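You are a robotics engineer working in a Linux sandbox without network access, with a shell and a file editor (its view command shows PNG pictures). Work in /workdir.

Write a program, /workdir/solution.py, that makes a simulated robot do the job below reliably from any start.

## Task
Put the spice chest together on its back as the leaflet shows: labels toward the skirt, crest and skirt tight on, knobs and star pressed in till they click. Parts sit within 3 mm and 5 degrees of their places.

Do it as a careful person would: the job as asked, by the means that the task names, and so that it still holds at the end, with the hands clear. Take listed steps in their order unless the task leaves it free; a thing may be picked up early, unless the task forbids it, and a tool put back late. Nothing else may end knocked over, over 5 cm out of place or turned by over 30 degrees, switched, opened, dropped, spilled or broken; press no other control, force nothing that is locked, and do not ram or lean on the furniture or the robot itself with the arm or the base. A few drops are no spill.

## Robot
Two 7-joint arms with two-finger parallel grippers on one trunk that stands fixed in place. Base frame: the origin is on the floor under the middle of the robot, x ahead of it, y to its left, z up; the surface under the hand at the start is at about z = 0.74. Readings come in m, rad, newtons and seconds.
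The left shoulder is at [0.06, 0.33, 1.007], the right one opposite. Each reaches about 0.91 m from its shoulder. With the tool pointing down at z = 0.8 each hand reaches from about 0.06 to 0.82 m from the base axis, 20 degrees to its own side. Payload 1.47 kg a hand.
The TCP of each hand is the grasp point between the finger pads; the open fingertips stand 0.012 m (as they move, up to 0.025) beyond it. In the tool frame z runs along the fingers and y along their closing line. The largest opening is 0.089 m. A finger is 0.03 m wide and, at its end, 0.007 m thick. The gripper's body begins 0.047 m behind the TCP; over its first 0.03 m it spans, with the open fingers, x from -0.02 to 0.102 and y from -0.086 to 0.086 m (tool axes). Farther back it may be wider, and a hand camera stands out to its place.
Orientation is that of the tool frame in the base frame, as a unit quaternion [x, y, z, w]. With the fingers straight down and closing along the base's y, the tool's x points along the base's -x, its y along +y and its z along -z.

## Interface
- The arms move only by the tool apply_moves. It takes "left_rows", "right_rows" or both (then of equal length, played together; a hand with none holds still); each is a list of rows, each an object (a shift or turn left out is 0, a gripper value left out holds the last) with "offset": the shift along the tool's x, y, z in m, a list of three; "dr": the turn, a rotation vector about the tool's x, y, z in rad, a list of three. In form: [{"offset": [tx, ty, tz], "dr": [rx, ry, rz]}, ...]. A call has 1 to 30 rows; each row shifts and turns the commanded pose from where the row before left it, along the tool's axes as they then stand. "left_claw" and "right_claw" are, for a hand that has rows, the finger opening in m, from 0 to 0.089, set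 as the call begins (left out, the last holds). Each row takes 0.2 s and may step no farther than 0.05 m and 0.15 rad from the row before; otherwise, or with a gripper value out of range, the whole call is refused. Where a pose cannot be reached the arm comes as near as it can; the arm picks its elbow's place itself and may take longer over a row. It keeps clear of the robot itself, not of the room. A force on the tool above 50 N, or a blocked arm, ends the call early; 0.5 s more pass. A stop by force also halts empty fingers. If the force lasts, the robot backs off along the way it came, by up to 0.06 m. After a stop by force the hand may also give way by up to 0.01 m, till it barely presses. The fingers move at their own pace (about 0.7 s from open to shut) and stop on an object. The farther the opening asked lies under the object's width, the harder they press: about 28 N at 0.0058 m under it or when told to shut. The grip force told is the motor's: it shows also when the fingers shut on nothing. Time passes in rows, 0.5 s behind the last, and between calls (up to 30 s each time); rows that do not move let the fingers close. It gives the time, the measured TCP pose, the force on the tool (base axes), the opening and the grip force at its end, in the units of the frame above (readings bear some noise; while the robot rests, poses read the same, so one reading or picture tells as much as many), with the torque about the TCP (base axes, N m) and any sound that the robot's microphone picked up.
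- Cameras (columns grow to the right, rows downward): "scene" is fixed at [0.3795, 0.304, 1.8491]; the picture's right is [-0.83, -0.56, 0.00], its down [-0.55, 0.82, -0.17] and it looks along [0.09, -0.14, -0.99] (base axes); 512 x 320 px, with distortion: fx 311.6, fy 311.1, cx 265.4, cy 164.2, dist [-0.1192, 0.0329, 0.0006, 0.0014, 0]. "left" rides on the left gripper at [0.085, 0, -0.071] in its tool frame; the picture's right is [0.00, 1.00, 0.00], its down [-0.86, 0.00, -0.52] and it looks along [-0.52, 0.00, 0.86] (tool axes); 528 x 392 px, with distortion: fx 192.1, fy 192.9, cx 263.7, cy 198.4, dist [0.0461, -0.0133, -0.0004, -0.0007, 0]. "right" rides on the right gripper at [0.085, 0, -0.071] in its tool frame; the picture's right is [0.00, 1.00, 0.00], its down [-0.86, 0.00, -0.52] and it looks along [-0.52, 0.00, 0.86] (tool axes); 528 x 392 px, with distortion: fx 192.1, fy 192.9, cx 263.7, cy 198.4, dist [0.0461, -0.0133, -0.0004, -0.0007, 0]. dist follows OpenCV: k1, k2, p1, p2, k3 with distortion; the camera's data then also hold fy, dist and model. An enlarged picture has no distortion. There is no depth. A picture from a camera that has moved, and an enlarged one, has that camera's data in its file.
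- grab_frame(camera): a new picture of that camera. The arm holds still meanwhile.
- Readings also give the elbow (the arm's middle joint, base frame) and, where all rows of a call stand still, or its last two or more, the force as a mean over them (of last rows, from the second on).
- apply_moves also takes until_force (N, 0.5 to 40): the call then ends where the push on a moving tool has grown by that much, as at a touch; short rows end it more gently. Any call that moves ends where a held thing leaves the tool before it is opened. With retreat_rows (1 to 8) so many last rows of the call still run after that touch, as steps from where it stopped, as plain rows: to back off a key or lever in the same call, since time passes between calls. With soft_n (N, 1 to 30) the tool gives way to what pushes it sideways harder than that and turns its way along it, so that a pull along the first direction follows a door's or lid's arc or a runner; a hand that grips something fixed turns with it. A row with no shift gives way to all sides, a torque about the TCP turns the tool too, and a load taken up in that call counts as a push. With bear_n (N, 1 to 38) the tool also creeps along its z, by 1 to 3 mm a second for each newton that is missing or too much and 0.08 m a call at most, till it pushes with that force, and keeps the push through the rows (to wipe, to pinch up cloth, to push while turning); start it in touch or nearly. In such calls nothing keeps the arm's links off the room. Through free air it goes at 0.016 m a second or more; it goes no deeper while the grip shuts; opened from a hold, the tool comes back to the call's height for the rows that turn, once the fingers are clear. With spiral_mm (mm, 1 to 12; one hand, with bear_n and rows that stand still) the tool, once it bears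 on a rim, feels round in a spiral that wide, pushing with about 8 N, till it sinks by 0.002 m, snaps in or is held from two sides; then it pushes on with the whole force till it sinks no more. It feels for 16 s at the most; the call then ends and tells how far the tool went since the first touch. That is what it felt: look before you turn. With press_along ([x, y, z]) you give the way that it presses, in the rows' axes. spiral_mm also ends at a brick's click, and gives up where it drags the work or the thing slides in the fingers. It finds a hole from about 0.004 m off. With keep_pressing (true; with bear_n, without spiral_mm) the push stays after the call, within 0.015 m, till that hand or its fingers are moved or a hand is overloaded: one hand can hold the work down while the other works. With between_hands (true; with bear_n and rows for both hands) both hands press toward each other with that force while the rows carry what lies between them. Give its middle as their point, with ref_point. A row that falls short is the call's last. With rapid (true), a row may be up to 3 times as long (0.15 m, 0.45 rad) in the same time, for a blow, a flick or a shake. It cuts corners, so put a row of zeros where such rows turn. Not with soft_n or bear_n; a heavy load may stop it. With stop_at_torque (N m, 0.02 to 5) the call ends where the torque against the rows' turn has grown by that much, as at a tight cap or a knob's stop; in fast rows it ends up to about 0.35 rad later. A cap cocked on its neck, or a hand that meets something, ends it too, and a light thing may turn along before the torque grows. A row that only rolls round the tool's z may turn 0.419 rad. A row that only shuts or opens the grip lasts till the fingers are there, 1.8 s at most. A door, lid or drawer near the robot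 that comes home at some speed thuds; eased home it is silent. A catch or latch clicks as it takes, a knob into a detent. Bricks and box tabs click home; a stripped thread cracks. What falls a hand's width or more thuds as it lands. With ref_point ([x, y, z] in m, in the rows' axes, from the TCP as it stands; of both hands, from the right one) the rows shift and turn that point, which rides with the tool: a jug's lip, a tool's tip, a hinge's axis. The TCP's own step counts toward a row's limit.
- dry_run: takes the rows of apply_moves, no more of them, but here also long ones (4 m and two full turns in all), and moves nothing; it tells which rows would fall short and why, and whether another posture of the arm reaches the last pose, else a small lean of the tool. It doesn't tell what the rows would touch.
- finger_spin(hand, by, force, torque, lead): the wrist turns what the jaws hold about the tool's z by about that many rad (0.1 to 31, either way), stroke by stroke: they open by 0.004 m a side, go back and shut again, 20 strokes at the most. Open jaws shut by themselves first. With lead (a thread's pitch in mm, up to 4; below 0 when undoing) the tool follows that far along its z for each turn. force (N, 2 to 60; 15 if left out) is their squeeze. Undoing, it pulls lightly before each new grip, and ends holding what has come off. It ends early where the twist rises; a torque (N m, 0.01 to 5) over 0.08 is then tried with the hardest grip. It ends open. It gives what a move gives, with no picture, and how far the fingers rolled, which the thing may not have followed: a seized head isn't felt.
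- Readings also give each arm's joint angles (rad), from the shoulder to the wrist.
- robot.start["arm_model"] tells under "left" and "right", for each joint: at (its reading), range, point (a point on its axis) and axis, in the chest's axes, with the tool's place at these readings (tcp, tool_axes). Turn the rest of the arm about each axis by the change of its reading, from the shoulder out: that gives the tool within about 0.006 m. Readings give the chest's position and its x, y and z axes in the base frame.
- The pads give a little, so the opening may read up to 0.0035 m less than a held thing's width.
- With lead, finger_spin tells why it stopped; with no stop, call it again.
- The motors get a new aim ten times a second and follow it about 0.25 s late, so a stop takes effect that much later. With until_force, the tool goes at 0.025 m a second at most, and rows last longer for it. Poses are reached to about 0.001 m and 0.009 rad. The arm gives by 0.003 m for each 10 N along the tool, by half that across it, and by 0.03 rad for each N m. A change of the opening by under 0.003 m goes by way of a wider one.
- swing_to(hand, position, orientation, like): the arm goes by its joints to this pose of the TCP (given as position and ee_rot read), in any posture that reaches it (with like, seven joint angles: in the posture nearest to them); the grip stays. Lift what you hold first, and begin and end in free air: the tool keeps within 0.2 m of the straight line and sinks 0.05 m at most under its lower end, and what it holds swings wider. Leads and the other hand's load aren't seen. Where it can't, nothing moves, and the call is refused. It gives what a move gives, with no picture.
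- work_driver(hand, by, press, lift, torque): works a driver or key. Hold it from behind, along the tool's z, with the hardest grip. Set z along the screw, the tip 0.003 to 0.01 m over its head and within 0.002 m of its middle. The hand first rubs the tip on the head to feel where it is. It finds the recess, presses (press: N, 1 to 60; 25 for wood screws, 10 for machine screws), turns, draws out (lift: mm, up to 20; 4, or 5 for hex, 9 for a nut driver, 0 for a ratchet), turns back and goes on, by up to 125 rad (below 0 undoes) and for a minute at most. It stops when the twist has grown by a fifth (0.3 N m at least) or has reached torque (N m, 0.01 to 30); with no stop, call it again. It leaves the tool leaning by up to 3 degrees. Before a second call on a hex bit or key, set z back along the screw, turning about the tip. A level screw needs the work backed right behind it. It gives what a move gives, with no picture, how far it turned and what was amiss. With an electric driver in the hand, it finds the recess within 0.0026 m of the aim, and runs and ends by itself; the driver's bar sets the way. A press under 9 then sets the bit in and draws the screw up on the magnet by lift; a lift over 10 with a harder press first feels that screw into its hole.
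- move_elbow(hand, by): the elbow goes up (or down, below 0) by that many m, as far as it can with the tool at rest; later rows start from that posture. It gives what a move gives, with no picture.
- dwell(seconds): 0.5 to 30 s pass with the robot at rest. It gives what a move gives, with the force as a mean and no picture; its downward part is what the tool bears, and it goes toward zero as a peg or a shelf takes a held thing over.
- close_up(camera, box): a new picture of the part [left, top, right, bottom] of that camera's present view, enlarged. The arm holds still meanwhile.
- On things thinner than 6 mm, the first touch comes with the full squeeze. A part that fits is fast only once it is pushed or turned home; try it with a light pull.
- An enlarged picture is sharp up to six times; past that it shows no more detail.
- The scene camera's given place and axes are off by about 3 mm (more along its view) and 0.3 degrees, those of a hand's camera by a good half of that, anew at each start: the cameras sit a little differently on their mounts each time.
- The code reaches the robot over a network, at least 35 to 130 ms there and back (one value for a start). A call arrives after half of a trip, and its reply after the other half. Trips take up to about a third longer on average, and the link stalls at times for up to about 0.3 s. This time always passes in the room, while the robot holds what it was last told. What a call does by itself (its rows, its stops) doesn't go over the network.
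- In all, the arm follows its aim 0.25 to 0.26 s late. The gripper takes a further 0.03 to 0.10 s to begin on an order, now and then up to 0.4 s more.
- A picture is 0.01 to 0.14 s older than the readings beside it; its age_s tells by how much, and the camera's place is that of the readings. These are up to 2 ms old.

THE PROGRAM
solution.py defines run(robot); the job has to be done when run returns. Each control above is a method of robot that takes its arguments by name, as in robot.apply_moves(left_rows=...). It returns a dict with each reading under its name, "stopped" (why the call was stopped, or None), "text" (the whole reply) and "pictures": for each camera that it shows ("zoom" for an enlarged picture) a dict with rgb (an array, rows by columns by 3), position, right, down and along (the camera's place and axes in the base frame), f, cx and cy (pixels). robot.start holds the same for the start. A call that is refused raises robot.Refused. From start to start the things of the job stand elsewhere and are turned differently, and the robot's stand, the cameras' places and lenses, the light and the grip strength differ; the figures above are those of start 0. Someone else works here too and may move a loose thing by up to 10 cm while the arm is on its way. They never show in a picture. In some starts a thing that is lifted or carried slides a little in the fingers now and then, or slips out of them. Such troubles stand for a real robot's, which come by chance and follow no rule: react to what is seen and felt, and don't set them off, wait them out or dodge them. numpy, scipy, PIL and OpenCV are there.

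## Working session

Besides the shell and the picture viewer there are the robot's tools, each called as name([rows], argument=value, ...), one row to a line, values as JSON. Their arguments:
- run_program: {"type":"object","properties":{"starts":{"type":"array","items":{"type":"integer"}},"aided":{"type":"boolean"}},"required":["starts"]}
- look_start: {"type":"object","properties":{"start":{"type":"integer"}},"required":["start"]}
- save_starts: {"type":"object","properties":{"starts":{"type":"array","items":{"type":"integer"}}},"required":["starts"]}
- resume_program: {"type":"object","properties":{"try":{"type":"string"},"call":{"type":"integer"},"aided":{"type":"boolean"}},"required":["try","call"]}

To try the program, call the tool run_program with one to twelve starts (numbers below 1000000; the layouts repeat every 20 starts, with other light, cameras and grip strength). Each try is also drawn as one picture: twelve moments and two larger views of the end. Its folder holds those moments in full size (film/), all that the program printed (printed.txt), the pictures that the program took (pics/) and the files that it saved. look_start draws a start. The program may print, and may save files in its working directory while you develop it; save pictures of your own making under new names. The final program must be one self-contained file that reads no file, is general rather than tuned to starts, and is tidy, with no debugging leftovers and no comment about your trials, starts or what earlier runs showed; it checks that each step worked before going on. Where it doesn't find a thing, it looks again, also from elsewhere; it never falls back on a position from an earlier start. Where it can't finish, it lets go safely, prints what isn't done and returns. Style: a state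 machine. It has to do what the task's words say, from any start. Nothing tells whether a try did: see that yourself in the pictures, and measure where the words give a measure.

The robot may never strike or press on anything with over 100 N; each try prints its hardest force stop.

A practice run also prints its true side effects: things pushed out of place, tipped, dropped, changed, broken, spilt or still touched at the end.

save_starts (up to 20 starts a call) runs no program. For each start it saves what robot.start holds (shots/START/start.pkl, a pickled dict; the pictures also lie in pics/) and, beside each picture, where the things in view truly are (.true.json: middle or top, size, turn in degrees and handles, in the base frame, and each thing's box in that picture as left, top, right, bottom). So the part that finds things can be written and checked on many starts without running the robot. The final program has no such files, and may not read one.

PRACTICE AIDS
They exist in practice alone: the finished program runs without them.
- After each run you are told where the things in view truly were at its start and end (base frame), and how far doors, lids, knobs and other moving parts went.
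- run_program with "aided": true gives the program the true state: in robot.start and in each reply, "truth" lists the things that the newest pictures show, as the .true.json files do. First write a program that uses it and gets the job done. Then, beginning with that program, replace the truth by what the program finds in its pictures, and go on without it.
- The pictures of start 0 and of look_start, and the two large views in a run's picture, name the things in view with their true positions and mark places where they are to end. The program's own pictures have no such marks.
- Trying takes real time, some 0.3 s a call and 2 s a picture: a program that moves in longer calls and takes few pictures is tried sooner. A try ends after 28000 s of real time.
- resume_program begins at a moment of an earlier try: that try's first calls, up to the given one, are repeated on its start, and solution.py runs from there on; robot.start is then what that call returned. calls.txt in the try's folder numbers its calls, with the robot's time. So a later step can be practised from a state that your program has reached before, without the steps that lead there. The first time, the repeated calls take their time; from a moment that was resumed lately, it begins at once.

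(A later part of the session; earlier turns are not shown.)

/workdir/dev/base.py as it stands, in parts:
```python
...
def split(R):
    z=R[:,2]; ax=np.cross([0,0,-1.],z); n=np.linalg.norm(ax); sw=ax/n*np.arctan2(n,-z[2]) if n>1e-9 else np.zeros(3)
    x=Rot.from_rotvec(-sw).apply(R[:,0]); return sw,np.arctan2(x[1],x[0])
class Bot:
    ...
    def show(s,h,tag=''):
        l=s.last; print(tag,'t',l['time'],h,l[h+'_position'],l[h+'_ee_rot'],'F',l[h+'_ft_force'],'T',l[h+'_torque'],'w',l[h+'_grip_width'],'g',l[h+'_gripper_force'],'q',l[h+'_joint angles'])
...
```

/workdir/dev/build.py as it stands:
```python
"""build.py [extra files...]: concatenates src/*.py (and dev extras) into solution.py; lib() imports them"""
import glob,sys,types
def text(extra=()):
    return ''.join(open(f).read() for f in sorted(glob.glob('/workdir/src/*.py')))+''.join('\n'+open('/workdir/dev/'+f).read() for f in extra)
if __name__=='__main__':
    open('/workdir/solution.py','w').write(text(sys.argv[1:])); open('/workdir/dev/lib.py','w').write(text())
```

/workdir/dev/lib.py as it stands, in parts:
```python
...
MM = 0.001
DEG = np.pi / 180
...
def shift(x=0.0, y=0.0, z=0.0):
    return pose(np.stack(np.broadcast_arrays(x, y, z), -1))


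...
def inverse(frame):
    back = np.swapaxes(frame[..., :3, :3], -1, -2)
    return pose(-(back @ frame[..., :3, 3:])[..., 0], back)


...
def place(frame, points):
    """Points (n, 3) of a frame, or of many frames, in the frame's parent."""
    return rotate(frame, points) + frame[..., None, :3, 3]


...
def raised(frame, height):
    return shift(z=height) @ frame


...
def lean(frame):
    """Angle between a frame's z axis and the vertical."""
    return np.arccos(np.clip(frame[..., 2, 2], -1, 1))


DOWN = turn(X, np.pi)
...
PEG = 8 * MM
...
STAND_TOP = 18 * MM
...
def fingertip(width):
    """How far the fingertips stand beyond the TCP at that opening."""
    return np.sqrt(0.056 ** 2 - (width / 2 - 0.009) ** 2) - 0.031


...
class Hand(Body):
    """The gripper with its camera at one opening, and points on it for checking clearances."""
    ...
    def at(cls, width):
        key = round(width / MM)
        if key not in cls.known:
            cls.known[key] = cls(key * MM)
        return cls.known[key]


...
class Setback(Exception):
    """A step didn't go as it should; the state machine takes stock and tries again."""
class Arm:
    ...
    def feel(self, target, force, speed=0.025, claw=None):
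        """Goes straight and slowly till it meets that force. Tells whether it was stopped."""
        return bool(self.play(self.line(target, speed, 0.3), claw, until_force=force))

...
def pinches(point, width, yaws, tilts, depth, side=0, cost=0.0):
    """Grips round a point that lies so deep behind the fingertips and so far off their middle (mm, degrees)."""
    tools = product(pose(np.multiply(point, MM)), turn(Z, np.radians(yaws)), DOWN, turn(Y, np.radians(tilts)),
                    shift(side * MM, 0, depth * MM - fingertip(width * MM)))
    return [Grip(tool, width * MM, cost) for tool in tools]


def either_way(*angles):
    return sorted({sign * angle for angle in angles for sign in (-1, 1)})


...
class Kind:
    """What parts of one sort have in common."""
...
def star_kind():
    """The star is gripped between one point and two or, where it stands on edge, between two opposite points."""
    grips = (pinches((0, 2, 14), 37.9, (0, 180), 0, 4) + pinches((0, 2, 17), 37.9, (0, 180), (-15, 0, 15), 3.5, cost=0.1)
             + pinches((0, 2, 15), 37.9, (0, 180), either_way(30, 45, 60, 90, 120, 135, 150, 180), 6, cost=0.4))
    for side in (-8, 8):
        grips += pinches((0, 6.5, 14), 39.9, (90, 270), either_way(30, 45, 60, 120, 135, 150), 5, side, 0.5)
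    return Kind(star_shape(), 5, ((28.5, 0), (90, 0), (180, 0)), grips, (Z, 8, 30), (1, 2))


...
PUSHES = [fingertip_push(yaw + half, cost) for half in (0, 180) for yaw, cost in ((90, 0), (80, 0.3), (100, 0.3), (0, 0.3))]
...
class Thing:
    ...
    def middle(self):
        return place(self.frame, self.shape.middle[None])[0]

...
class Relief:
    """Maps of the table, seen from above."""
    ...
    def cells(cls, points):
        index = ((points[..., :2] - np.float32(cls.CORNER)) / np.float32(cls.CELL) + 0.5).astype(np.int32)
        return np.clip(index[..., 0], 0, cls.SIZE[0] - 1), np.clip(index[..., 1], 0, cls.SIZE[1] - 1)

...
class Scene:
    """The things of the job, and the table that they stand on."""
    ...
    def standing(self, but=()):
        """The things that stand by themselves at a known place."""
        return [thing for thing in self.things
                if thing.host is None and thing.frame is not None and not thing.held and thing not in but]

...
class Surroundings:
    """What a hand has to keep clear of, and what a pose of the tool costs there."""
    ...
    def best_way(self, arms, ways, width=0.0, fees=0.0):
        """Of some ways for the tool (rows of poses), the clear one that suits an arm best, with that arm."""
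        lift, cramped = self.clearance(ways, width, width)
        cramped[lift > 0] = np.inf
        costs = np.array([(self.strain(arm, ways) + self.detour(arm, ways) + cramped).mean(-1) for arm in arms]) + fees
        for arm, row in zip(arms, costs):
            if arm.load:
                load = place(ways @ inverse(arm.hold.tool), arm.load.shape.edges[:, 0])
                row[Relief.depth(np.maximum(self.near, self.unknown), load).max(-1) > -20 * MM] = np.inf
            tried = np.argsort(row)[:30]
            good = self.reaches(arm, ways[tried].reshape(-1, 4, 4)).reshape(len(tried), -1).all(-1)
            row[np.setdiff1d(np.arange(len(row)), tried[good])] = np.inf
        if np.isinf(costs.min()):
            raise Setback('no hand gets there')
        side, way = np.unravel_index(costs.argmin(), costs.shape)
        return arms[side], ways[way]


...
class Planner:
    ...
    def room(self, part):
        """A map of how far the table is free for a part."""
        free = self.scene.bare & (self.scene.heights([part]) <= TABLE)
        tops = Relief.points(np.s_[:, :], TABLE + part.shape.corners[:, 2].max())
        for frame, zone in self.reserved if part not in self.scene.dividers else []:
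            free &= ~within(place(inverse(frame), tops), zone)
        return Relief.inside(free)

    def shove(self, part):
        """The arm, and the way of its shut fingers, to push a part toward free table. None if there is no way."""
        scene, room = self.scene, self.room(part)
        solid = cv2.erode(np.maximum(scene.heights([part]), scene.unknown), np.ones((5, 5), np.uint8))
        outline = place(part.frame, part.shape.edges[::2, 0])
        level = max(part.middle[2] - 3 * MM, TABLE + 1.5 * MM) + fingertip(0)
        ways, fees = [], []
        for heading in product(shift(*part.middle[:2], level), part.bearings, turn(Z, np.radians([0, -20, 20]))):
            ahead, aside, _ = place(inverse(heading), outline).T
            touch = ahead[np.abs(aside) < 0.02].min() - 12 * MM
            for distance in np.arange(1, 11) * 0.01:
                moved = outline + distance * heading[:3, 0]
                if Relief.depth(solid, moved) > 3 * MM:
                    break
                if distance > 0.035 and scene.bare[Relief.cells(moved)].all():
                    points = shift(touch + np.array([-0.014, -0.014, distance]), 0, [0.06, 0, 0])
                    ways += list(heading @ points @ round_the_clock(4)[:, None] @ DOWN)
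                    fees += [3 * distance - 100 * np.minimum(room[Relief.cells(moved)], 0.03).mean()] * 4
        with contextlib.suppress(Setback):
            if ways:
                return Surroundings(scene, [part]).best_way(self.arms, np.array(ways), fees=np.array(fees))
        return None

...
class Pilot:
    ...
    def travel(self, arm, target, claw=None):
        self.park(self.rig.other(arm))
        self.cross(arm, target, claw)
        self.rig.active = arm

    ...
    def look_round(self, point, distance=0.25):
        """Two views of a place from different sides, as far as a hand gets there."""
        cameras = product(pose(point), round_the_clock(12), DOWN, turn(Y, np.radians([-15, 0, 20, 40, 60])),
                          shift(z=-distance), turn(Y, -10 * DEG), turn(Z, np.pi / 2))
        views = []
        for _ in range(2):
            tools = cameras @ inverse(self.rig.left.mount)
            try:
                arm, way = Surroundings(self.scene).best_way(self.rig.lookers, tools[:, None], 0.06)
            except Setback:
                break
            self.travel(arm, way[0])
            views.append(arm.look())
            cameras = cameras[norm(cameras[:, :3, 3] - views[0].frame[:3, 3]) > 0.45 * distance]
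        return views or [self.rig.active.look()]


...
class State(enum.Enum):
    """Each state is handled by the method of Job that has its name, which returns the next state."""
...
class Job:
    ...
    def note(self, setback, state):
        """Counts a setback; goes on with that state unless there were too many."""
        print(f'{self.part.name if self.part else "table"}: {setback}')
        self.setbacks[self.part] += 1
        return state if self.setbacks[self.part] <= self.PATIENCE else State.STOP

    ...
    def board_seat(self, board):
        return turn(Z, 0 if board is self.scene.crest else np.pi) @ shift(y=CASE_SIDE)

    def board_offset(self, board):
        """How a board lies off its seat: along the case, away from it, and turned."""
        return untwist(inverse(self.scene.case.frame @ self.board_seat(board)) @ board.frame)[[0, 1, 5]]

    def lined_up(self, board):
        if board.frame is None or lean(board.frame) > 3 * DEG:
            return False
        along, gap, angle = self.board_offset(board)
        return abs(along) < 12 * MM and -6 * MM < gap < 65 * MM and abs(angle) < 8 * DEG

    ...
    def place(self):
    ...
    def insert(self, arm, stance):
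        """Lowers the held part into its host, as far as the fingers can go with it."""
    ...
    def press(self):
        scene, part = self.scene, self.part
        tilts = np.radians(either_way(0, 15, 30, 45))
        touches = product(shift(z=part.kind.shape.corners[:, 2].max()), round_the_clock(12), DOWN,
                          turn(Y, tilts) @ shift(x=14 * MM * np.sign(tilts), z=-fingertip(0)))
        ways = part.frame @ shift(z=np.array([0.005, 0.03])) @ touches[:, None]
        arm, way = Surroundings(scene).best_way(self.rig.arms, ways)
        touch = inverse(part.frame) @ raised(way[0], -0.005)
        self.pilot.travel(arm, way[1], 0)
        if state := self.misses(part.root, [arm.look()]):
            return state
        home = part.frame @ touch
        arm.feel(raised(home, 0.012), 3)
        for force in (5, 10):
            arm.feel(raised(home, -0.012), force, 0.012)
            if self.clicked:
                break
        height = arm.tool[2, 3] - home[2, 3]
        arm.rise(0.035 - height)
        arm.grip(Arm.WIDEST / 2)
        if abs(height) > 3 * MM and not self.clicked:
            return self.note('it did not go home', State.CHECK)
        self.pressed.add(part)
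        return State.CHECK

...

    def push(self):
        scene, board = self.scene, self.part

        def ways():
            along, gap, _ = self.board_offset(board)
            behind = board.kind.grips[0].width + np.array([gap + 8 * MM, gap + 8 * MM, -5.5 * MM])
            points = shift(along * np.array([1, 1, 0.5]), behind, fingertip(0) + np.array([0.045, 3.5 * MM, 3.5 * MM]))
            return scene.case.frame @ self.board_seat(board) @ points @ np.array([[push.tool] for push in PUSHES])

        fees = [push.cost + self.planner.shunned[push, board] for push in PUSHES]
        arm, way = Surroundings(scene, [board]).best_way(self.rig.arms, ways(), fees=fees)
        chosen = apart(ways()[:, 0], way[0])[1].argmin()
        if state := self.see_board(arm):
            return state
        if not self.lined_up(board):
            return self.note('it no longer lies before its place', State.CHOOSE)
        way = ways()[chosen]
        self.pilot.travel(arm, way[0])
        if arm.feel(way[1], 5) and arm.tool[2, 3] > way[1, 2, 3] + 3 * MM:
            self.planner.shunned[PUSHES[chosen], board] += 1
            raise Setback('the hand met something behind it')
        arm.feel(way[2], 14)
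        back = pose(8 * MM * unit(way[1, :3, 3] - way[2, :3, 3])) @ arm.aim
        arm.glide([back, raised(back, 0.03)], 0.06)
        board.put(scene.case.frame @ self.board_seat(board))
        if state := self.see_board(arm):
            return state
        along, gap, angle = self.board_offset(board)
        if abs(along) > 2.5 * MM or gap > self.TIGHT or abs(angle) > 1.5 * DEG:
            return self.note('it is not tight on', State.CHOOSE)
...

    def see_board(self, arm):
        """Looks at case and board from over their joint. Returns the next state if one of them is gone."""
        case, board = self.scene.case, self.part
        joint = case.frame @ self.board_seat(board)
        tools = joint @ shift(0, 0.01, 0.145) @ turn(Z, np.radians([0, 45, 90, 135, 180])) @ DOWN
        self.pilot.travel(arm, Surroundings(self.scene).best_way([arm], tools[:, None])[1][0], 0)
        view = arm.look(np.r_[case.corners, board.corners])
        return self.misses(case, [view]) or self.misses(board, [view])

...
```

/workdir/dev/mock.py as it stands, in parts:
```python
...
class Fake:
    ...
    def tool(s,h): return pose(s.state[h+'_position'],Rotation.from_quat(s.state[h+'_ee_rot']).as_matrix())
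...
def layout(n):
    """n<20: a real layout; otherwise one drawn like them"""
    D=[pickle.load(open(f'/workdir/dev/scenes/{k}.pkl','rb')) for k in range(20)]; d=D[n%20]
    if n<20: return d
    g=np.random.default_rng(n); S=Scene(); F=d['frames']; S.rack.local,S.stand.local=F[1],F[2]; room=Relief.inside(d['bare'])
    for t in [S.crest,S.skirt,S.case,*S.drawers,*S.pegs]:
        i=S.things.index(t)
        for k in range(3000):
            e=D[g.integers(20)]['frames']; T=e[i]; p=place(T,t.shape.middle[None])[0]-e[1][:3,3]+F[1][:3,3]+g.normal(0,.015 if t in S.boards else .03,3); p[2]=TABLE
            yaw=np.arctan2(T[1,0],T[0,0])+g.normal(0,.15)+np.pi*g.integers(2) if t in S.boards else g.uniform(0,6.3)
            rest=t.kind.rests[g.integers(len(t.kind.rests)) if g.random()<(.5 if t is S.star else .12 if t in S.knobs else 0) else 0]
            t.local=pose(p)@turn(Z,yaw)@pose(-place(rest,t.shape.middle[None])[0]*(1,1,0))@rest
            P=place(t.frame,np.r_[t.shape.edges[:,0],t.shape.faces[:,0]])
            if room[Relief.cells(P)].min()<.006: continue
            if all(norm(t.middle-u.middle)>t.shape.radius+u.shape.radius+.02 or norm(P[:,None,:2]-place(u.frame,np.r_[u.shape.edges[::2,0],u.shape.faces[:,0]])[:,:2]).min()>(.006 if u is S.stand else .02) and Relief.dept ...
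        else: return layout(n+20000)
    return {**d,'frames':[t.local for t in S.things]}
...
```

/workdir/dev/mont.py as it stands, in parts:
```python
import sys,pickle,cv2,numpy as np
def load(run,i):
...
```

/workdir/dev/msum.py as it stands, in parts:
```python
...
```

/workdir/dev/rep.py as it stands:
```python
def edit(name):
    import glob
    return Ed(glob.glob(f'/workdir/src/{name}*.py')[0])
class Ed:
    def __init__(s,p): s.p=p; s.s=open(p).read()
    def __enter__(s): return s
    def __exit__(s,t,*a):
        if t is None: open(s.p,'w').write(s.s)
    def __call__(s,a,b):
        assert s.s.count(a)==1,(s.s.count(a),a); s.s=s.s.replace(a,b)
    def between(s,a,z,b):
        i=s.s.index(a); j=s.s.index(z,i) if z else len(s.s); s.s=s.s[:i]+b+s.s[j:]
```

View /tmp/a.png

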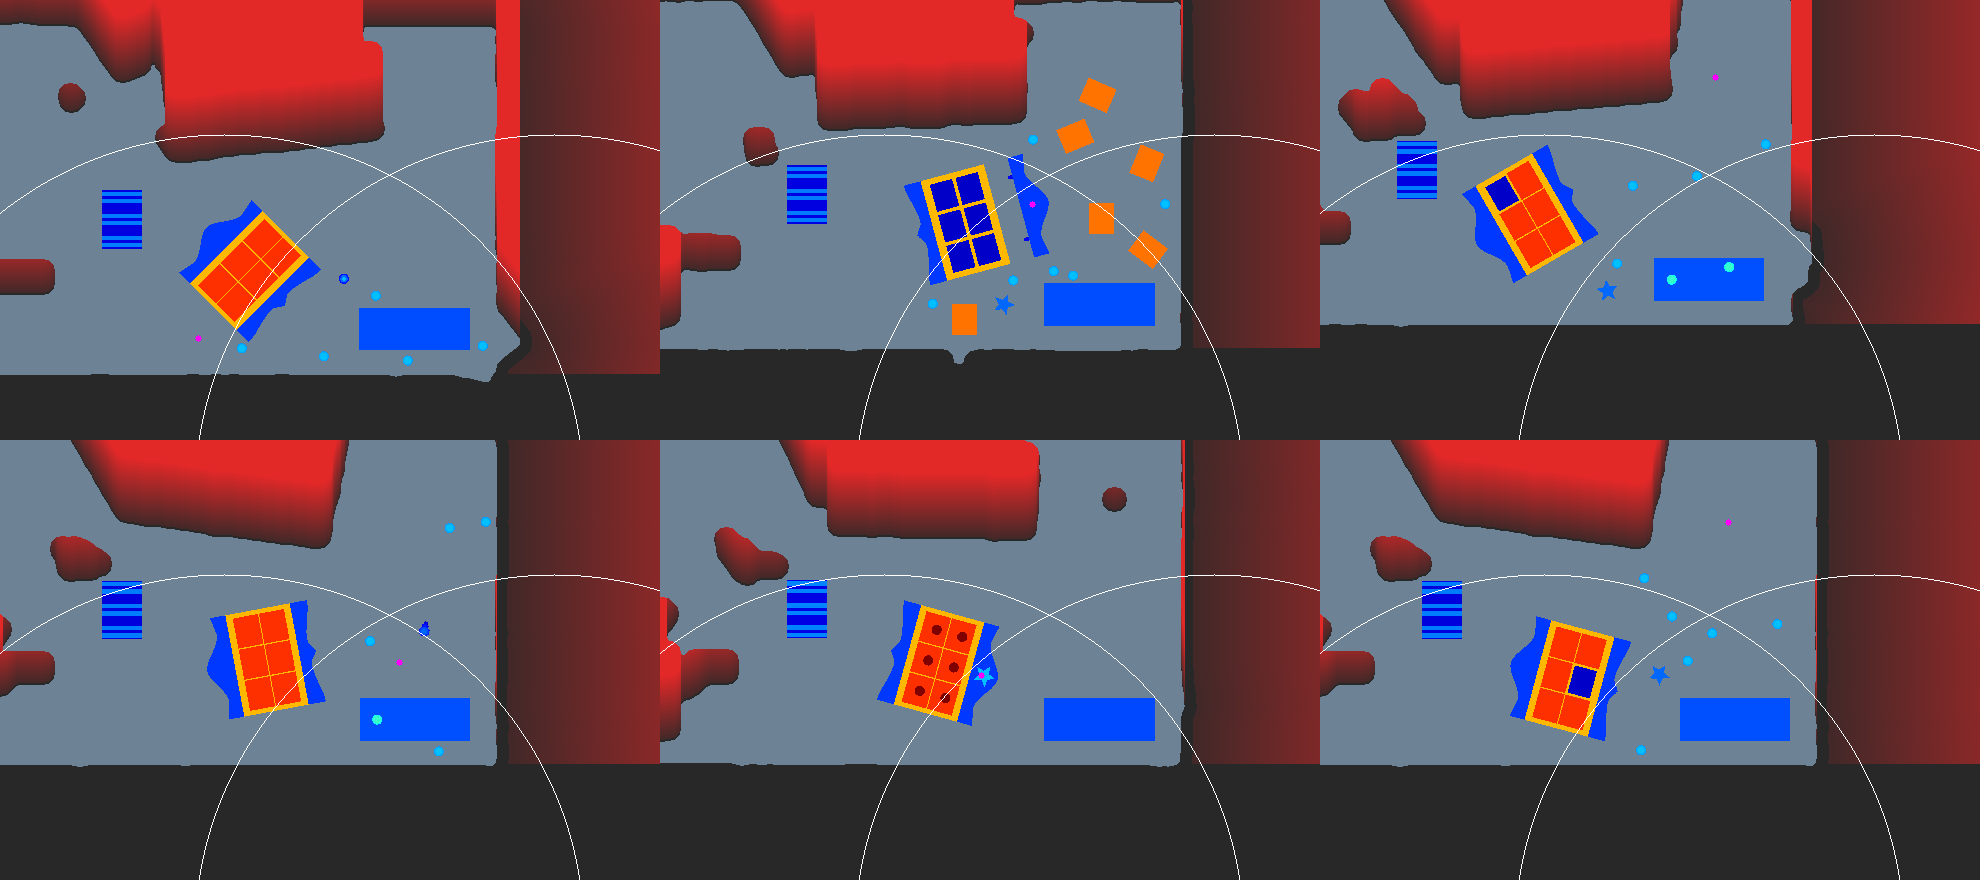

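```bash
cd /workdir/dev && cat > /tmp/e6.py <<'E'
import sys; sys.path.insert(0,'/workdir/dev')
from rep import edit,Ed
with edit('55') as r:
    r('''        grips += pinches((0, 6.5, 14), 39.9, (90, 270), either_way(30, 45, 60, 120, 135, 150), 5, side, 0.5)
''','''        grips += pinches((0, 6.5, 15), 39.9, (90, 270), either_way(30, 45, 60), 4.5, side, 0.4)
        grips += pinches((0, 6.5, 10), 39.9, (90, 270), either_way(135, 150), 4.5, side, 0.4)
''')
    r("for side in (-8, 8):","for side in (-9, 9):")
    r("either_way(30, 45, 60, 90, 120, 135, 150, 180), 6, cost=0.4))","either_way(30, 45), 6, cost=0.4))")
with edit('80') as r:
    r.between('''    def push(self):''','''        arm.feel(way[2], 14)''','''    def push(self):
        scene, board = self.scene, self.part
        if state := self.see_board():
            return state
        if not self.lined_up(board):
            return self.note('it no longer lies before its place', State.CHOOSE)
        along, gap, _ = self.board_offset(board)
        behind = board.kind.grips[0].width + np.array([gap + 8 * MM, gap + 8 * MM, -5.5 * MM])
        points = shift(along * np.array([1, 1, 0.5]), behind, fingertip(0) + np.array([0.045, 3.5 * MM, 3.5 * MM]))
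        ways = scene.case.frame @ self.board_seat(board) @ points @ np.array([[push.tool] for push in PUSHES])
        fees = [push.cost + self.planner.shunned[push, board] for push in PUSHES]
        arm, index = Surroundings(scene, [board]).best_way(self.rig.arms, ways, fees=fees)
        way = ways[index]
        self.pilot.travel(arm, way[0], 0)
        if arm.feel(way[1], 5) and arm.tool[2, 3] > way[1, 2, 3] + 3 * MM:
            self.planner.shunned[PUSHES[index], board] += 1
            raise Setback('the hand met something behind it')
''')
    r("if state := self.see_board(arm):","if state := self.see_board():")
    r("def see_board(self, arm):","def see_board(self):")
    r('''        self.pilot.travel(arm, Surroundings(self.scene).best_way([arm], tools[:, None])[1][0], 0)
''','''        arm, index = Surroundings(self.scene).best_way(self.rig.arms, tools[:, None])
        self.pilot.travel(arm, tools[index], 0)
''')
    r('''        arm, way = Surroundings(scene).best_way(self.rig.arms, ways)
        touch = inverse(part.frame) @ raised(way[0], -0.005)
        self.pilot.travel(arm, way[1], 0)
''','''        arm, index = Surroundings(scene).best_way(self.rig.arms, ways)
        self.pilot.travel(arm, ways[index, 1], 0)
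''')
    r("home = part.frame @ touch\n","home = part.frame @ touches[index]\n")
with edit('70') as r:
    r("arm, way = Surroundings(self.scene).best_way","arm, index = Surroundings(self.scene).best_way")
    r("self.travel(arm, way[0])","self.travel(arm, tools[index])")
with edit('65') as r:
    r('''the clear one that suits an arm best, with that arm."""''','''finds the best clear one: its arm and its number."""''')
    r('''        side, way = np.unravel_index(costs.argmin(), costs.shape)
        return arms[side], ways[way]''','''        side, index = np.unravel_index(costs.argmin(), costs.shape)
        return arms[side], index''')
    r('''                return Surroundings(scene, [part]).best_way(self.arms, np.array(ways), fees=np.array(fees))
''','''                arm, index = Surroundings(scene, [part]).best_way(self.arms, np.array(ways), fees=np.array(fees))
                return arm, ways[index]
''')
with Ed('/workdir/dev/mock.py') as r:
    r("if room[Relief.cells(P)].min()<.006: continue","if room[Relief.cells(P)].min()<.006 or np.hypot(p[0]-.06,abs(p[1])-.33)>(.865 if t in S.drawers else .83): continue")
E
python /tmp/e6.py; cd ..; python dev/build.py; cd dev; python - <<'E'
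from vt import *
r=collections.defaultdict(list)
for n in range(20):
    d=pickle.load(open(f'scenes/{n}.pkl','rb')); S=Scene()
    for t,l in zip(S.things,d['frames']): t.local=l
    for t in S.standing(): r[t.name.split()[-1]].append(np.hypot(t.middle[0]-.06,abs(t.middle[1])-.33))
for k in r: print(k,np.sort(r[k])[-6:].round(3))
E
(python mock.py 110,113,15 > /tmp/m1.txt 2>&1 & python mock.py 101,105,122 > /tmp/m2.txt 2>&1; wait); cat /tmp/m1.txt /tmp/m2.txt | cut -c1-400
```

```text
case [0.575 0.591 0.626 0.642 0.647 0.649]
rack [0.669 0.681 0.698 0.698 0.702 0.708]
board [0.488 0.497 0.513 0.513 0.542 0.542]
drawer [0.84  0.846 0.854 0.856 0.856 0.864]
crest [0.525 0.526 0.532 0.539 0.568 0.579]
skirt [0.442 0.455 0.485 0.489 0.507 0.58 ]
star [0.497 0.534 0.566 0.663 0.698 0.788]
knob [0.758 0.775 0.79  0.826 0.837 0.863]
star: it had to be pushed free
star: it had to be pushed free
star: it had to be pushed free
star: it had to be pushed free
Not done: star, knob, knob, knob, knob, knob, knob
110 time 473 calls 201 pics 77 cpu {'CHOOSE': 5, 'APPROACH': 3, 'CARRY': 3, 'PLACE': 3}
   case:l long:l short:l^22 short:l^22 crest:l skirt:l red:l^8 green:l^8 blue:l^8 brown:l^8 cream:l^8 yellow:l^20 NUDGE star NUDGE star NUDGE star NUDGE star
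The spice chest is put together.
113 time 751 calls 343 pics 132 cpu {'CHOOSE': 5, 'APPROACH': 6, 'CARRY': 7, 'PLACE': 6, 'PUSH': 3, 'PRESS': 2}
   case:l long:l short:l^23 short:l^23 skirt:l blue*:l crest:l blue:l^8 <15>brown:l15^11 <30/0.4>green:l30^26 <45>red*:r45 red:l^8 <15>yellow:r15^11 <30>cream:r30^26 star:l knob:l knob:l knob:l <30>knob:l30^3 knob:l <30>knob:r30^3
star: there is no way to move it
star: there is no way to move it
star: there is no way to move it
star: there is no way to move it
Not done: star, knob, knob, knob, knob, knob, knob
15 time 492 calls 206 pics 83 cpu {'CHOOSE': 7, 'APPROACH': 3, 'CARRY': 4, 'PLACE': 2}
   <15>long:l15 skirt*:l case:l short:l^22 <15>short:l15^24 skirt:l crest:l yellow:l^7 <15>blue:l15^11 red:l^20 brown:l^7 <30>cream:l30^26 <45>green*:l45 green:l^19
star: it had to be pushed free
star: it had to be pushed free
star: it had to be pushed free
star: it had to be pushed free
Not done: star, knob, knob, knob, knob, knob, knob
101 time 549 calls 233 pics 85 cpu {'CHOOSE': 6, 'APPROACH': 4, 'CARRY': 5, 'PLACE': 3}
   <15>long:l15 short:l^23 <15>short:l15^24 <15>skirt:l15 blue*:l crest:l <15>green:l15^11 blue:l^8 <15>brown:l15^23 <45>cream:r45^10 <15>red*:r15 red:l^8 <30>yellow:l30^26 knob*:l NUDGE star NUDGE star NUDGE star NUDGE star
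The spice chest is put together.
105 time 828 calls 381 pics 143 cpu {'CHOOSE': 23, 'APPROACH': 24, 'GRIP': 2, 'CARRY': 32, 'PLACE': 6, 'PUSH': 2, 'PRESS': 2}
   <15>long:l15 short:l^22 short:l^22 skirt:l knob*:l crest:l blue:l^1 <30>green:r30^14 <30>red:l30^14 <45>cream*:r45 cream:l^8 <15>yellow:l15^23 brown*:r <15>brown:l15^23 <15>star:r15^0 knob:l knob:l <2>knob*:r63 <27>knob:r45^2 <15>knob*:l28^0 <2>knob*:l63 <27>knob:l45^2 <30>knob:l30^3 <15>knob:l15
knob: it had to be pushed free
The spice chest is put together.
122 time 757 calls 348 pics 134 cpu {'CHOOSE': 11, 'APPROACH': 8, 'CARRY': 8, 'PLACE': 5, 'PUSH': 2, 'PRESS': 2}
   case:l long:l short:l^23 short:l^23 crest:l skirt:l blue:l^8 <15>brown:l15^11 <15>green:l15^11 <15>cream:l15^11 <15>yellow*:r15 yellow:l^20 <30>red:l30^26 star:l knob:l knob:l knob:l knob:l <15>knob:l15 NUDGE knob knob*:r18 <27>knob:r45^2
```

```bash
cd /workdir/dev && cat > /tmp/t14.py <<'E'
import sys; sys.path.insert(0,'/workdir/dev')
from vt import *
k=star_kind(); print('STAND_TOP',STAND_TOP)
R=np.r_[k.rests,[shift(z=-PEG)]]
for g in k.grips:
    out=[]
    for i,r in enumerate(R):
        T=r@k.twins@g.tool; h=Hand.at(g.width+.007); low=place(T,h.finger_points+(fingertip(g.width)-fingertip(g.width+.007))*Z)[...,2].min(-1); lp=place(T,h.palm_points)[...,2].min(-1)
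        sl=lean(T@DOWN)/DEG; roll=abs(T[:,2,1]); ok=(sl<78)&(roll<.5)&(low>(.001 if i<4 else -.004))&(lp>.004)
        if ok.any(): j=np.argmin(np.where(ok,roll,9)); out.append(f"{['peg','lean','edge','face','SEAT'][i]}:{sl[j]:.0f}/{roll[j]:.2f}/{low[j]*1000:.1f}/{'up' if T[j,2,0]>0 else 'dn'}")
    if out: print(round(g.width*1000,1),(g.tool[:3,2]).round(2),out)
E
python /tmp/t14.py
```

```text
STAND_TOP 0.018000000000000002
37.9 [ 0. -0. -1.] ['peg:0/0.00/10.0/dn', 'SEAT:0/0.00/2.0/dn']
37.9 [ 0.  0. -1.] ['peg:0/0.00/10.0/dn', 'SEAT:0/0.00/2.0/dn']
37.9 [-0.26 -0.   -0.97] ['peg:15/0.00/9.5/dn', 'lean:15/0.15/5.2/up', 'SEAT:15/0.00/1.5/dn']
37.9 [ 0. -0. -1.] ['peg:0/0.00/13.5/dn', 'lean:28/0.15/1.7/dn', 'SEAT:0/0.00/5.5/dn']
37.9 [ 0.26 -0.   -0.97] ['peg:15/0.00/9.5/up', 'lean:15/0.15/5.2/dn', 'SEAT:15/0.00/1.5/up']
37.9 [ 0.26  0.   -0.97] ['peg:15/0.00/9.5/dn', 'lean:15/0.15/5.2/up', 'SEAT:15/0.00/1.5/dn']
37.9 [ 0.  0. -1.] ['peg:0/0.00/13.5/dn', 'lean:28/0.15/1.7/up', 'SEAT:0/0.00/5.5/dn']
37.9 [-0.26  0.   -0.97] ['peg:15/0.00/9.5/up', 'lean:15/0.15/5.2/dn', 'SEAT:15/0.00/1.5/up']
37.9 [-0.5  -0.   -0.87] ['peg:30/0.00/1.8/dn', 'lean:9/0.15/3.6/dn']
37.9 [ 0.5  -0.   -0.87] ['peg:30/0.00/1.8/up', 'lean:9/0.15/3.6/up']
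37.9 [ 0.5   0.   -0.87] ['peg:30/0.00/1.8/dn', 'lean:9/0.15/3.6/dn']
37.9 [-0.5   0.   -0.87] ['peg:30/0.00/1.8/up', 'lean:9/0.15/3.6/up']
39.9 [-0.   -0.87 -0.5 ] ['lean:31/0.00/9.9/dn', 'edge:30/0.00/7.1/up']
39.9 [ 0.   -0.71 -0.71] ['lean:16/0.00/11.1/dn', 'edge:45/0.00/2.6/up']
39.9 [ 0.   -0.5  -0.87] ['peg:30/0.00/7.6/dn', 'lean:2/0.00/12.7/dn', 'SEAT:30/0.00/-0.4/dn']
39.9 [ 0.    0.5  -0.87] ['peg:30/0.00/7.6/dn', 'SEAT:30/0.00/-0.4/dn']
39.9 [-0.   -0.5  -0.87] ['lean:2/0.00/12.2/up']
39.9 [-0.   -0.71 -0.71] ['lean:16/0.00/6.0/up', 'edge:45/0.00/15.4/dn']
39.9 [-0.   -0.87 -0.5 ] ['edge:30/0.00/16.1/dn']
39.9 [-0.   -0.71  0.71] ['edge:45/0.00/15.4/dn']
39.9 [-0.    0.5   0.87] ['face:30/0.00/2.6/dn']
39.9 [-0.   -0.71  0.71] ['edge:45/0.00/2.6/up']
39.9 [-0.   -0.5   0.87] ['face:30/0.00/2.6/dn']
39.9 [-0.   -0.87 -0.5 ] ['edge:30/0.00/16.1/up']
39.9 [ 0.   -0.71 -0.71] ['lean:16/0.00/6.0/dn', 'edge:45/0.00/15.4/up']
39.9 [ 0.   -0.5  -0.87] ['lean:2/0.00/12.2/dn', 'edge:60/0.00/15.2/up']
39.9 [ 0.    0.5  -0.87] ['peg:30/0.00/7.6/up', 'lean:58/0.00/9.1/up', 'SEAT:30/0.00/-0.4/up']
39.9 [ 0.    0.71 -0.71] ['peg:45/0.00/6.9/up', 'lean:74/0.00/9.4/up', 'SEAT:45/0.00/-1.1/up']
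39.9 [ 0.    0.87 -0.5 ] ['peg:60/0.00/6.7/up', 'SEAT:60/0.00/-1.3/up']
39.9 [-0.   -0.5  -0.87] ['peg:30/0.00/7.6/up', 'lean:2/0.00/12.7/up', 'SEAT:30/0.00/-0.4/up']
39.9 [-0.   -0.71 -0.71] ['peg:45/0.00/6.9/up', 'lean:16/0.00/11.1/up', 'SEAT:45/0.00/-1.1/up']
39.9 [-0.   -0.87 -0.5 ] ['peg:60/0.00/6.7/up', 'lean:31/0.00/9.9/up', 'edge:30/0.00/7.1/dn', 'SEAT:60/0.00/-1.3/up']
39.9 [-0.   -0.5   0.87] ['face:30/0.00/2.6/up']
39.9 [-0.   -0.71  0.71] ['face:45/0.00/1.9/up']
39.9 [0.   0.5  0.87] ['face:30/0.00/2.6/up']
39.9 [0.   0.71 0.71] ['face:45/0.00/1.9/up']
39.9 [-0.   -0.71  0.71] ['edge:45/0.00/15.4/up']
39.9 [-0.   -0.5   0.87] ['edge:60/0.00/15.2/up']
```

```bash
cd /workdir/dev && cat > /tmp/e7.py <<'E'
import sys; sys.path.insert(0,'/workdir/dev')
from rep import edit,Ed
with edit('55') as r:
    r.between('''    for side in (-9, 9):''','''    return Kind(star_shape''','''    for height, tilts, side in (15, (30, 45, 60), 9), (15, (60,), -9), (10, (150,), 7):
        for sign in (-1, 1):
            grips += pinches((0, 6.5, height), 39.9, (90, 270), np.multiply(sign, tilts), 4.5, sign * side, 0.4)
''')
    r("either_way(30, 45), 6, cost=0.4))","either_way(30, 90), 6, cost=0.4))")
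E
python /tmp/e7.py; cd ..; python dev/build.py; cd dev; python /tmp/t14.py | tail -n +13; (python mock.py 110,15 > /tmp/m1.txt 2>&1 & python mock.py 101 > /tmp/m2.txt 2>&1; wait); cat /tmp/m1.txt /tmp/m2.txt | cut -c1-400
```

```text
37.9 [ 1. -0. -0.] ['edge:18/0.31/2.8/up']
37.9 [ 1. -0. -0.] ['edge:18/0.31/2.8/up']
37.9 [ 0.5   0.   -0.87] ['peg:30/0.00/1.8/dn', 'lean:9/0.15/3.6/dn']
37.9 [-0.5   0.   -0.87] ['peg:30/0.00/1.8/up', 'lean:9/0.15/3.6/up']
37.9 [-1.  0. -0.] ['edge:18/0.31/2.8/dn']
39.9 [ 0.   -0.5  -0.87] ['peg:30/0.00/7.6/dn', 'lean:2/0.00/12.7/dn', 'SEAT:30/0.00/-0.4/dn']
39.9 [ 0.   -0.71 -0.71] ['lean:16/0.00/11.1/dn', 'edge:45/0.00/2.6/up']
39.9 [-0.   -0.87 -0.5 ] ['lean:31/0.00/9.9/dn', 'edge:30/0.00/7.1/up']
39.9 [ 0.    0.5  -0.87] ['peg:30/0.00/7.6/dn', 'SEAT:30/0.00/-0.4/dn']
39.9 [ 0.    0.5  -0.87] ['peg:30/0.00/7.6/up', 'lean:58/0.00/9.1/up', 'SEAT:30/0.00/-0.4/up']
39.9 [ 0.    0.71 -0.71] ['peg:45/0.00/6.9/up', 'lean:74/0.00/9.4/up', 'SEAT:45/0.00/-1.1/up']
39.9 [ 0.    0.87 -0.5 ] ['peg:60/0.00/6.7/up', 'SEAT:60/0.00/-1.3/up']
39.9 [-0.   -0.5  -0.87] ['peg:30/0.00/7.6/up', 'lean:2/0.00/12.7/up', 'SEAT:30/0.00/-0.4/up']
39.9 [-0.   -0.71 -0.71] ['peg:45/0.00/6.9/up', 'lean:16/0.00/11.1/up', 'SEAT:45/0.00/-1.1/up']
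39.9 [-0.   -0.87 -0.5 ] ['peg:60/0.00/6.7/up', 'lean:31/0.00/9.9/up', 'edge:30/0.00/7.1/dn', 'SEAT:60/0.00/-1.3/up']
39.9 [-0.   -0.87 -0.5 ] ['edge:30/0.00/16.1/up']
39.9 [-0.   -0.87 -0.5 ] ['edge:30/0.00/16.1/dn']
39.9 [-0.   -0.5   0.87] ['edge:60/0.00/13.5/up']
star: it had to be pushed free
star: it had to be pushed free
star: it had to be pushed free
star: it had to be pushed free
Not done: star, knob, knob, knob, knob, knob, knob
110 time 473 calls 201 pics 77 cpu {'CHOOSE': 5, 'APPROACH': 3, 'CARRY': 3, 'PLACE': 2}
   case:l long:l short:l^22 short:l^22 crest:l skirt:l red:l^8 green:l^8 blue:l^8 brown:l^8 cream:l^8 yellow:l^20 NUDGE star NUDGE star NUDGE star NUDGE star
The spice chest is put together.
15 time 760 calls 346 pics 135 cpu {'CHOOSE': 7, 'APPROACH': 5, 'CARRY': 7, 'PLACE': 6, 'PUSH': 2}
   <15>long:l15 skirt*:l case:l short:l^22 <15>short:l15^24 skirt:l crest:l yellow:l^7 <15>blue:l15^11 red:l^20 brown:l^7 <30>cream:l30^26 <45>green*:l45 green:l^19 <18>star*:l18 <45>star:l45^3 knob:l knob:l knob:l knob:l <27>knob:l45^2 knob:l
   ! APPROACH knob rows left hits -53.6 unknown 26.6
   ! CARRY knob rows left hits -48.5 unknown 42.4
star: it had to be pushed free
star: it had to be pushed free
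star: it had to be pushed free
star: it had to be pushed free
Not done: star, knob, knob, knob, knob, knob, knob
101 time 549 calls 233 pics 85 cpu {'CHOOSE': 6, 'APPROACH': 4, 'CARRY': 5, 'PLACE': 2}
   <15>long:l15 short:l^23 <15>short:l15^24 <15>skirt:l15 blue*:l crest:l <15>green:l15^11 blue:l^8 <15>brown:l15^23 <45>cream:r45^10 <15>red*:r15 red:l^8 <30>yellow:l30^26 knob*:l NUDGE star NUDGE star NUDGE star NUDGE star
```

```bash
cd /workdir/dev && sed -i 's/(15, (30, 45, 60), 9), (15, (60,), -9), (10, (150,), 7):/(15, (30, 45, 60), 9), (10, (150,), -7):/' ../src/55_parts.py; cd ..; python dev/build.py; cd dev; python /tmp/t14.py | tail -n 4; (python mock.py 110,15 > /tmp/m1.txt 2>&1 & python mock.py 101 > /tmp/m2.txt 2>&1; wait); cat /tmp/m1.txt /tmp/m2.txt | cut -c1-400
```

```text
39.9 [-0.   -0.5   0.87] ['face:30/0.00/1.6/up']
39.9 [0.   0.5  0.87] ['face:30/0.00/1.6/up']
39.9 [-0.    0.5   0.87] ['face:30/0.00/1.6/dn']
39.9 [-0.   -0.5   0.87] ['edge:60/0.00/1.3/up', 'face:30/0.00/1.6/dn']
The spice chest is put together.
110 time 756 calls 347 pics 135 cpu {'CHOOSE': 25, 'APPROACH': 23, 'CARRY': 35, 'PLACE': 6, 'PUSH': 2, 'PRESS': 2}
   case:l long:l short:l^22 short:l^22 crest:l skirt:l red:l^8 green:l^8 blue:l^8 brown:l^8 cream:l^8 yellow:l^20 <30>star*:l60 <45>star:l45^3 knob:l <15>knob*:l28^0 <2>knob*:l63 knob:l knob:l <27>knob:l45^2 knob:l knob:l
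   ! GRIP knob rows left hits 5.0 unknown -11.5
The spice chest is put together.
15 time 760 calls 346 pics 135 cpu {'CHOOSE': 7, 'APPROACH': 5, 'CARRY': 7, 'PLACE': 5, 'PUSH': 2, 'PRESS': 2}
   <15>long:l15 skirt*:l case:l short:l^22 <15>short:l15^24 skirt:l crest:l yellow:l^7 <15>blue:l15^11 red:l^20 brown:l^7 <30>cream:l30^26 <45>green*:l45 green:l^19 <18>star*:l18 <45>star:l45^3 knob:l knob:l knob:l knob:l <27>knob:l45^2 knob:l
   ! APPROACH knob rows left hits -53.6 unknown 26.6
   ! CARRY knob rows left hits -48.5 unknown 42.4
The spice chest is put together.
101 time 756 calls 339 pics 132 cpu {'CHOOSE': 5, 'APPROACH': 6, 'CARRY': 6, 'PLACE': 5}
   <15>long:l15 short:l^23 <15>short:l15^24 <15>skirt:l15 blue*:l crest:l <15>green:l15^11 blue:l^8 <15>brown:l15^23 <45>cream:r45^10 <15>red*:r15 red:l^8 <30>yellow:l30^26 <30>star*:l60 <45>star:r45^3 knob:l knob:l knob:l knob:l knob:l <45>knob:r45
```

```bash
cd /workdir/dev && cat > /tmp/e8.py <<'E'
import sys; sys.path.insert(0,'/workdir/dev')
from rep import edit,Ed
with Ed('/workdir/dev/mock.py') as r:
    r("unknown {u*1000:.1f}')","unknown {u*1000:.1f} at {(lambda P,M: (P[(M[Relief.cells(P)]-P[:,2]).argmax()]*1000).round())(place(path[1:],pts).reshape(-1,3),H if d>u else J.scene.unknown)} tool {show(path[-1]@DOWN)}')")
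E
python /tmp/e8.py; (timeout 570 python mock.py 15,110,140,142,144,146,148,150,152,154,156,158,160 > /tmp/m1.txt 2>&1 & timeout 570 python mock.py 129:180:2 > /tmp/m2.txt 2>&1; wait); python msum.py /tmp/m1.txt /tmp/m2.txt
```

```text
15 OK stops 3 [] ['APPROACH knob rows left hits -53.6 unknown 26.6 at [ 659. -165.  993.] tool [611.7, -76.7, 818.0, -72.7, 0.0]', 'CARRY knob rows left hits -48.5 unknown 42.4 at [ 659. -165.  978.] tool [611.7, -76.7, 984.0, -72.7, 3.0]']
110 OK stops 3 [] ['GRIP knob rows left hits 5.0 unknown -11.5 at [367. 281. 751.] tool [352.3, 295.4, 776.5, -4.7, 0.0]']
152 OK stops 2 [] ['GRIP knob rows left hits -11.5 unknown 26.3 at [ 393. -262.  751.] tool [379.9, -245.9, 776.5, -11.8, 0.0]', 'GRIP knob rows left hits -18.8 unknown 19.0 at [ 393. -262.  759.] tool [379.9, -245.9, 798.5, -11.8, 0.0]']
129 OK stops 1 [] ['GRIP cream drawer rows right hits -56.0 unknown 23.9 at [ 851. -269.  859.] tool [856.0, -198.5, 817.3, 3.4, 30.0]', 'GRIP cream drawer rows right hits -49.7 unknown 22.1 at [ 851. -267.  861.] tool [856.0, -198.5, 817.3, 3.4, 30.0]']
145 OK stops 4 [] ['GRIP yellow drawer rows left hits -43.6 unknown 35.0 at [ 586. -270.  848.] tool [599.3, -207.8, 811.2, -6.4, 30.0]', 'GRIP yellow drawer rows left hits -50.9 unknown 27.7 at [ 586. -270.  855.] tool [599.3, -207.8, 833.2, -6.4, 30.0]']
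28 of 28
```

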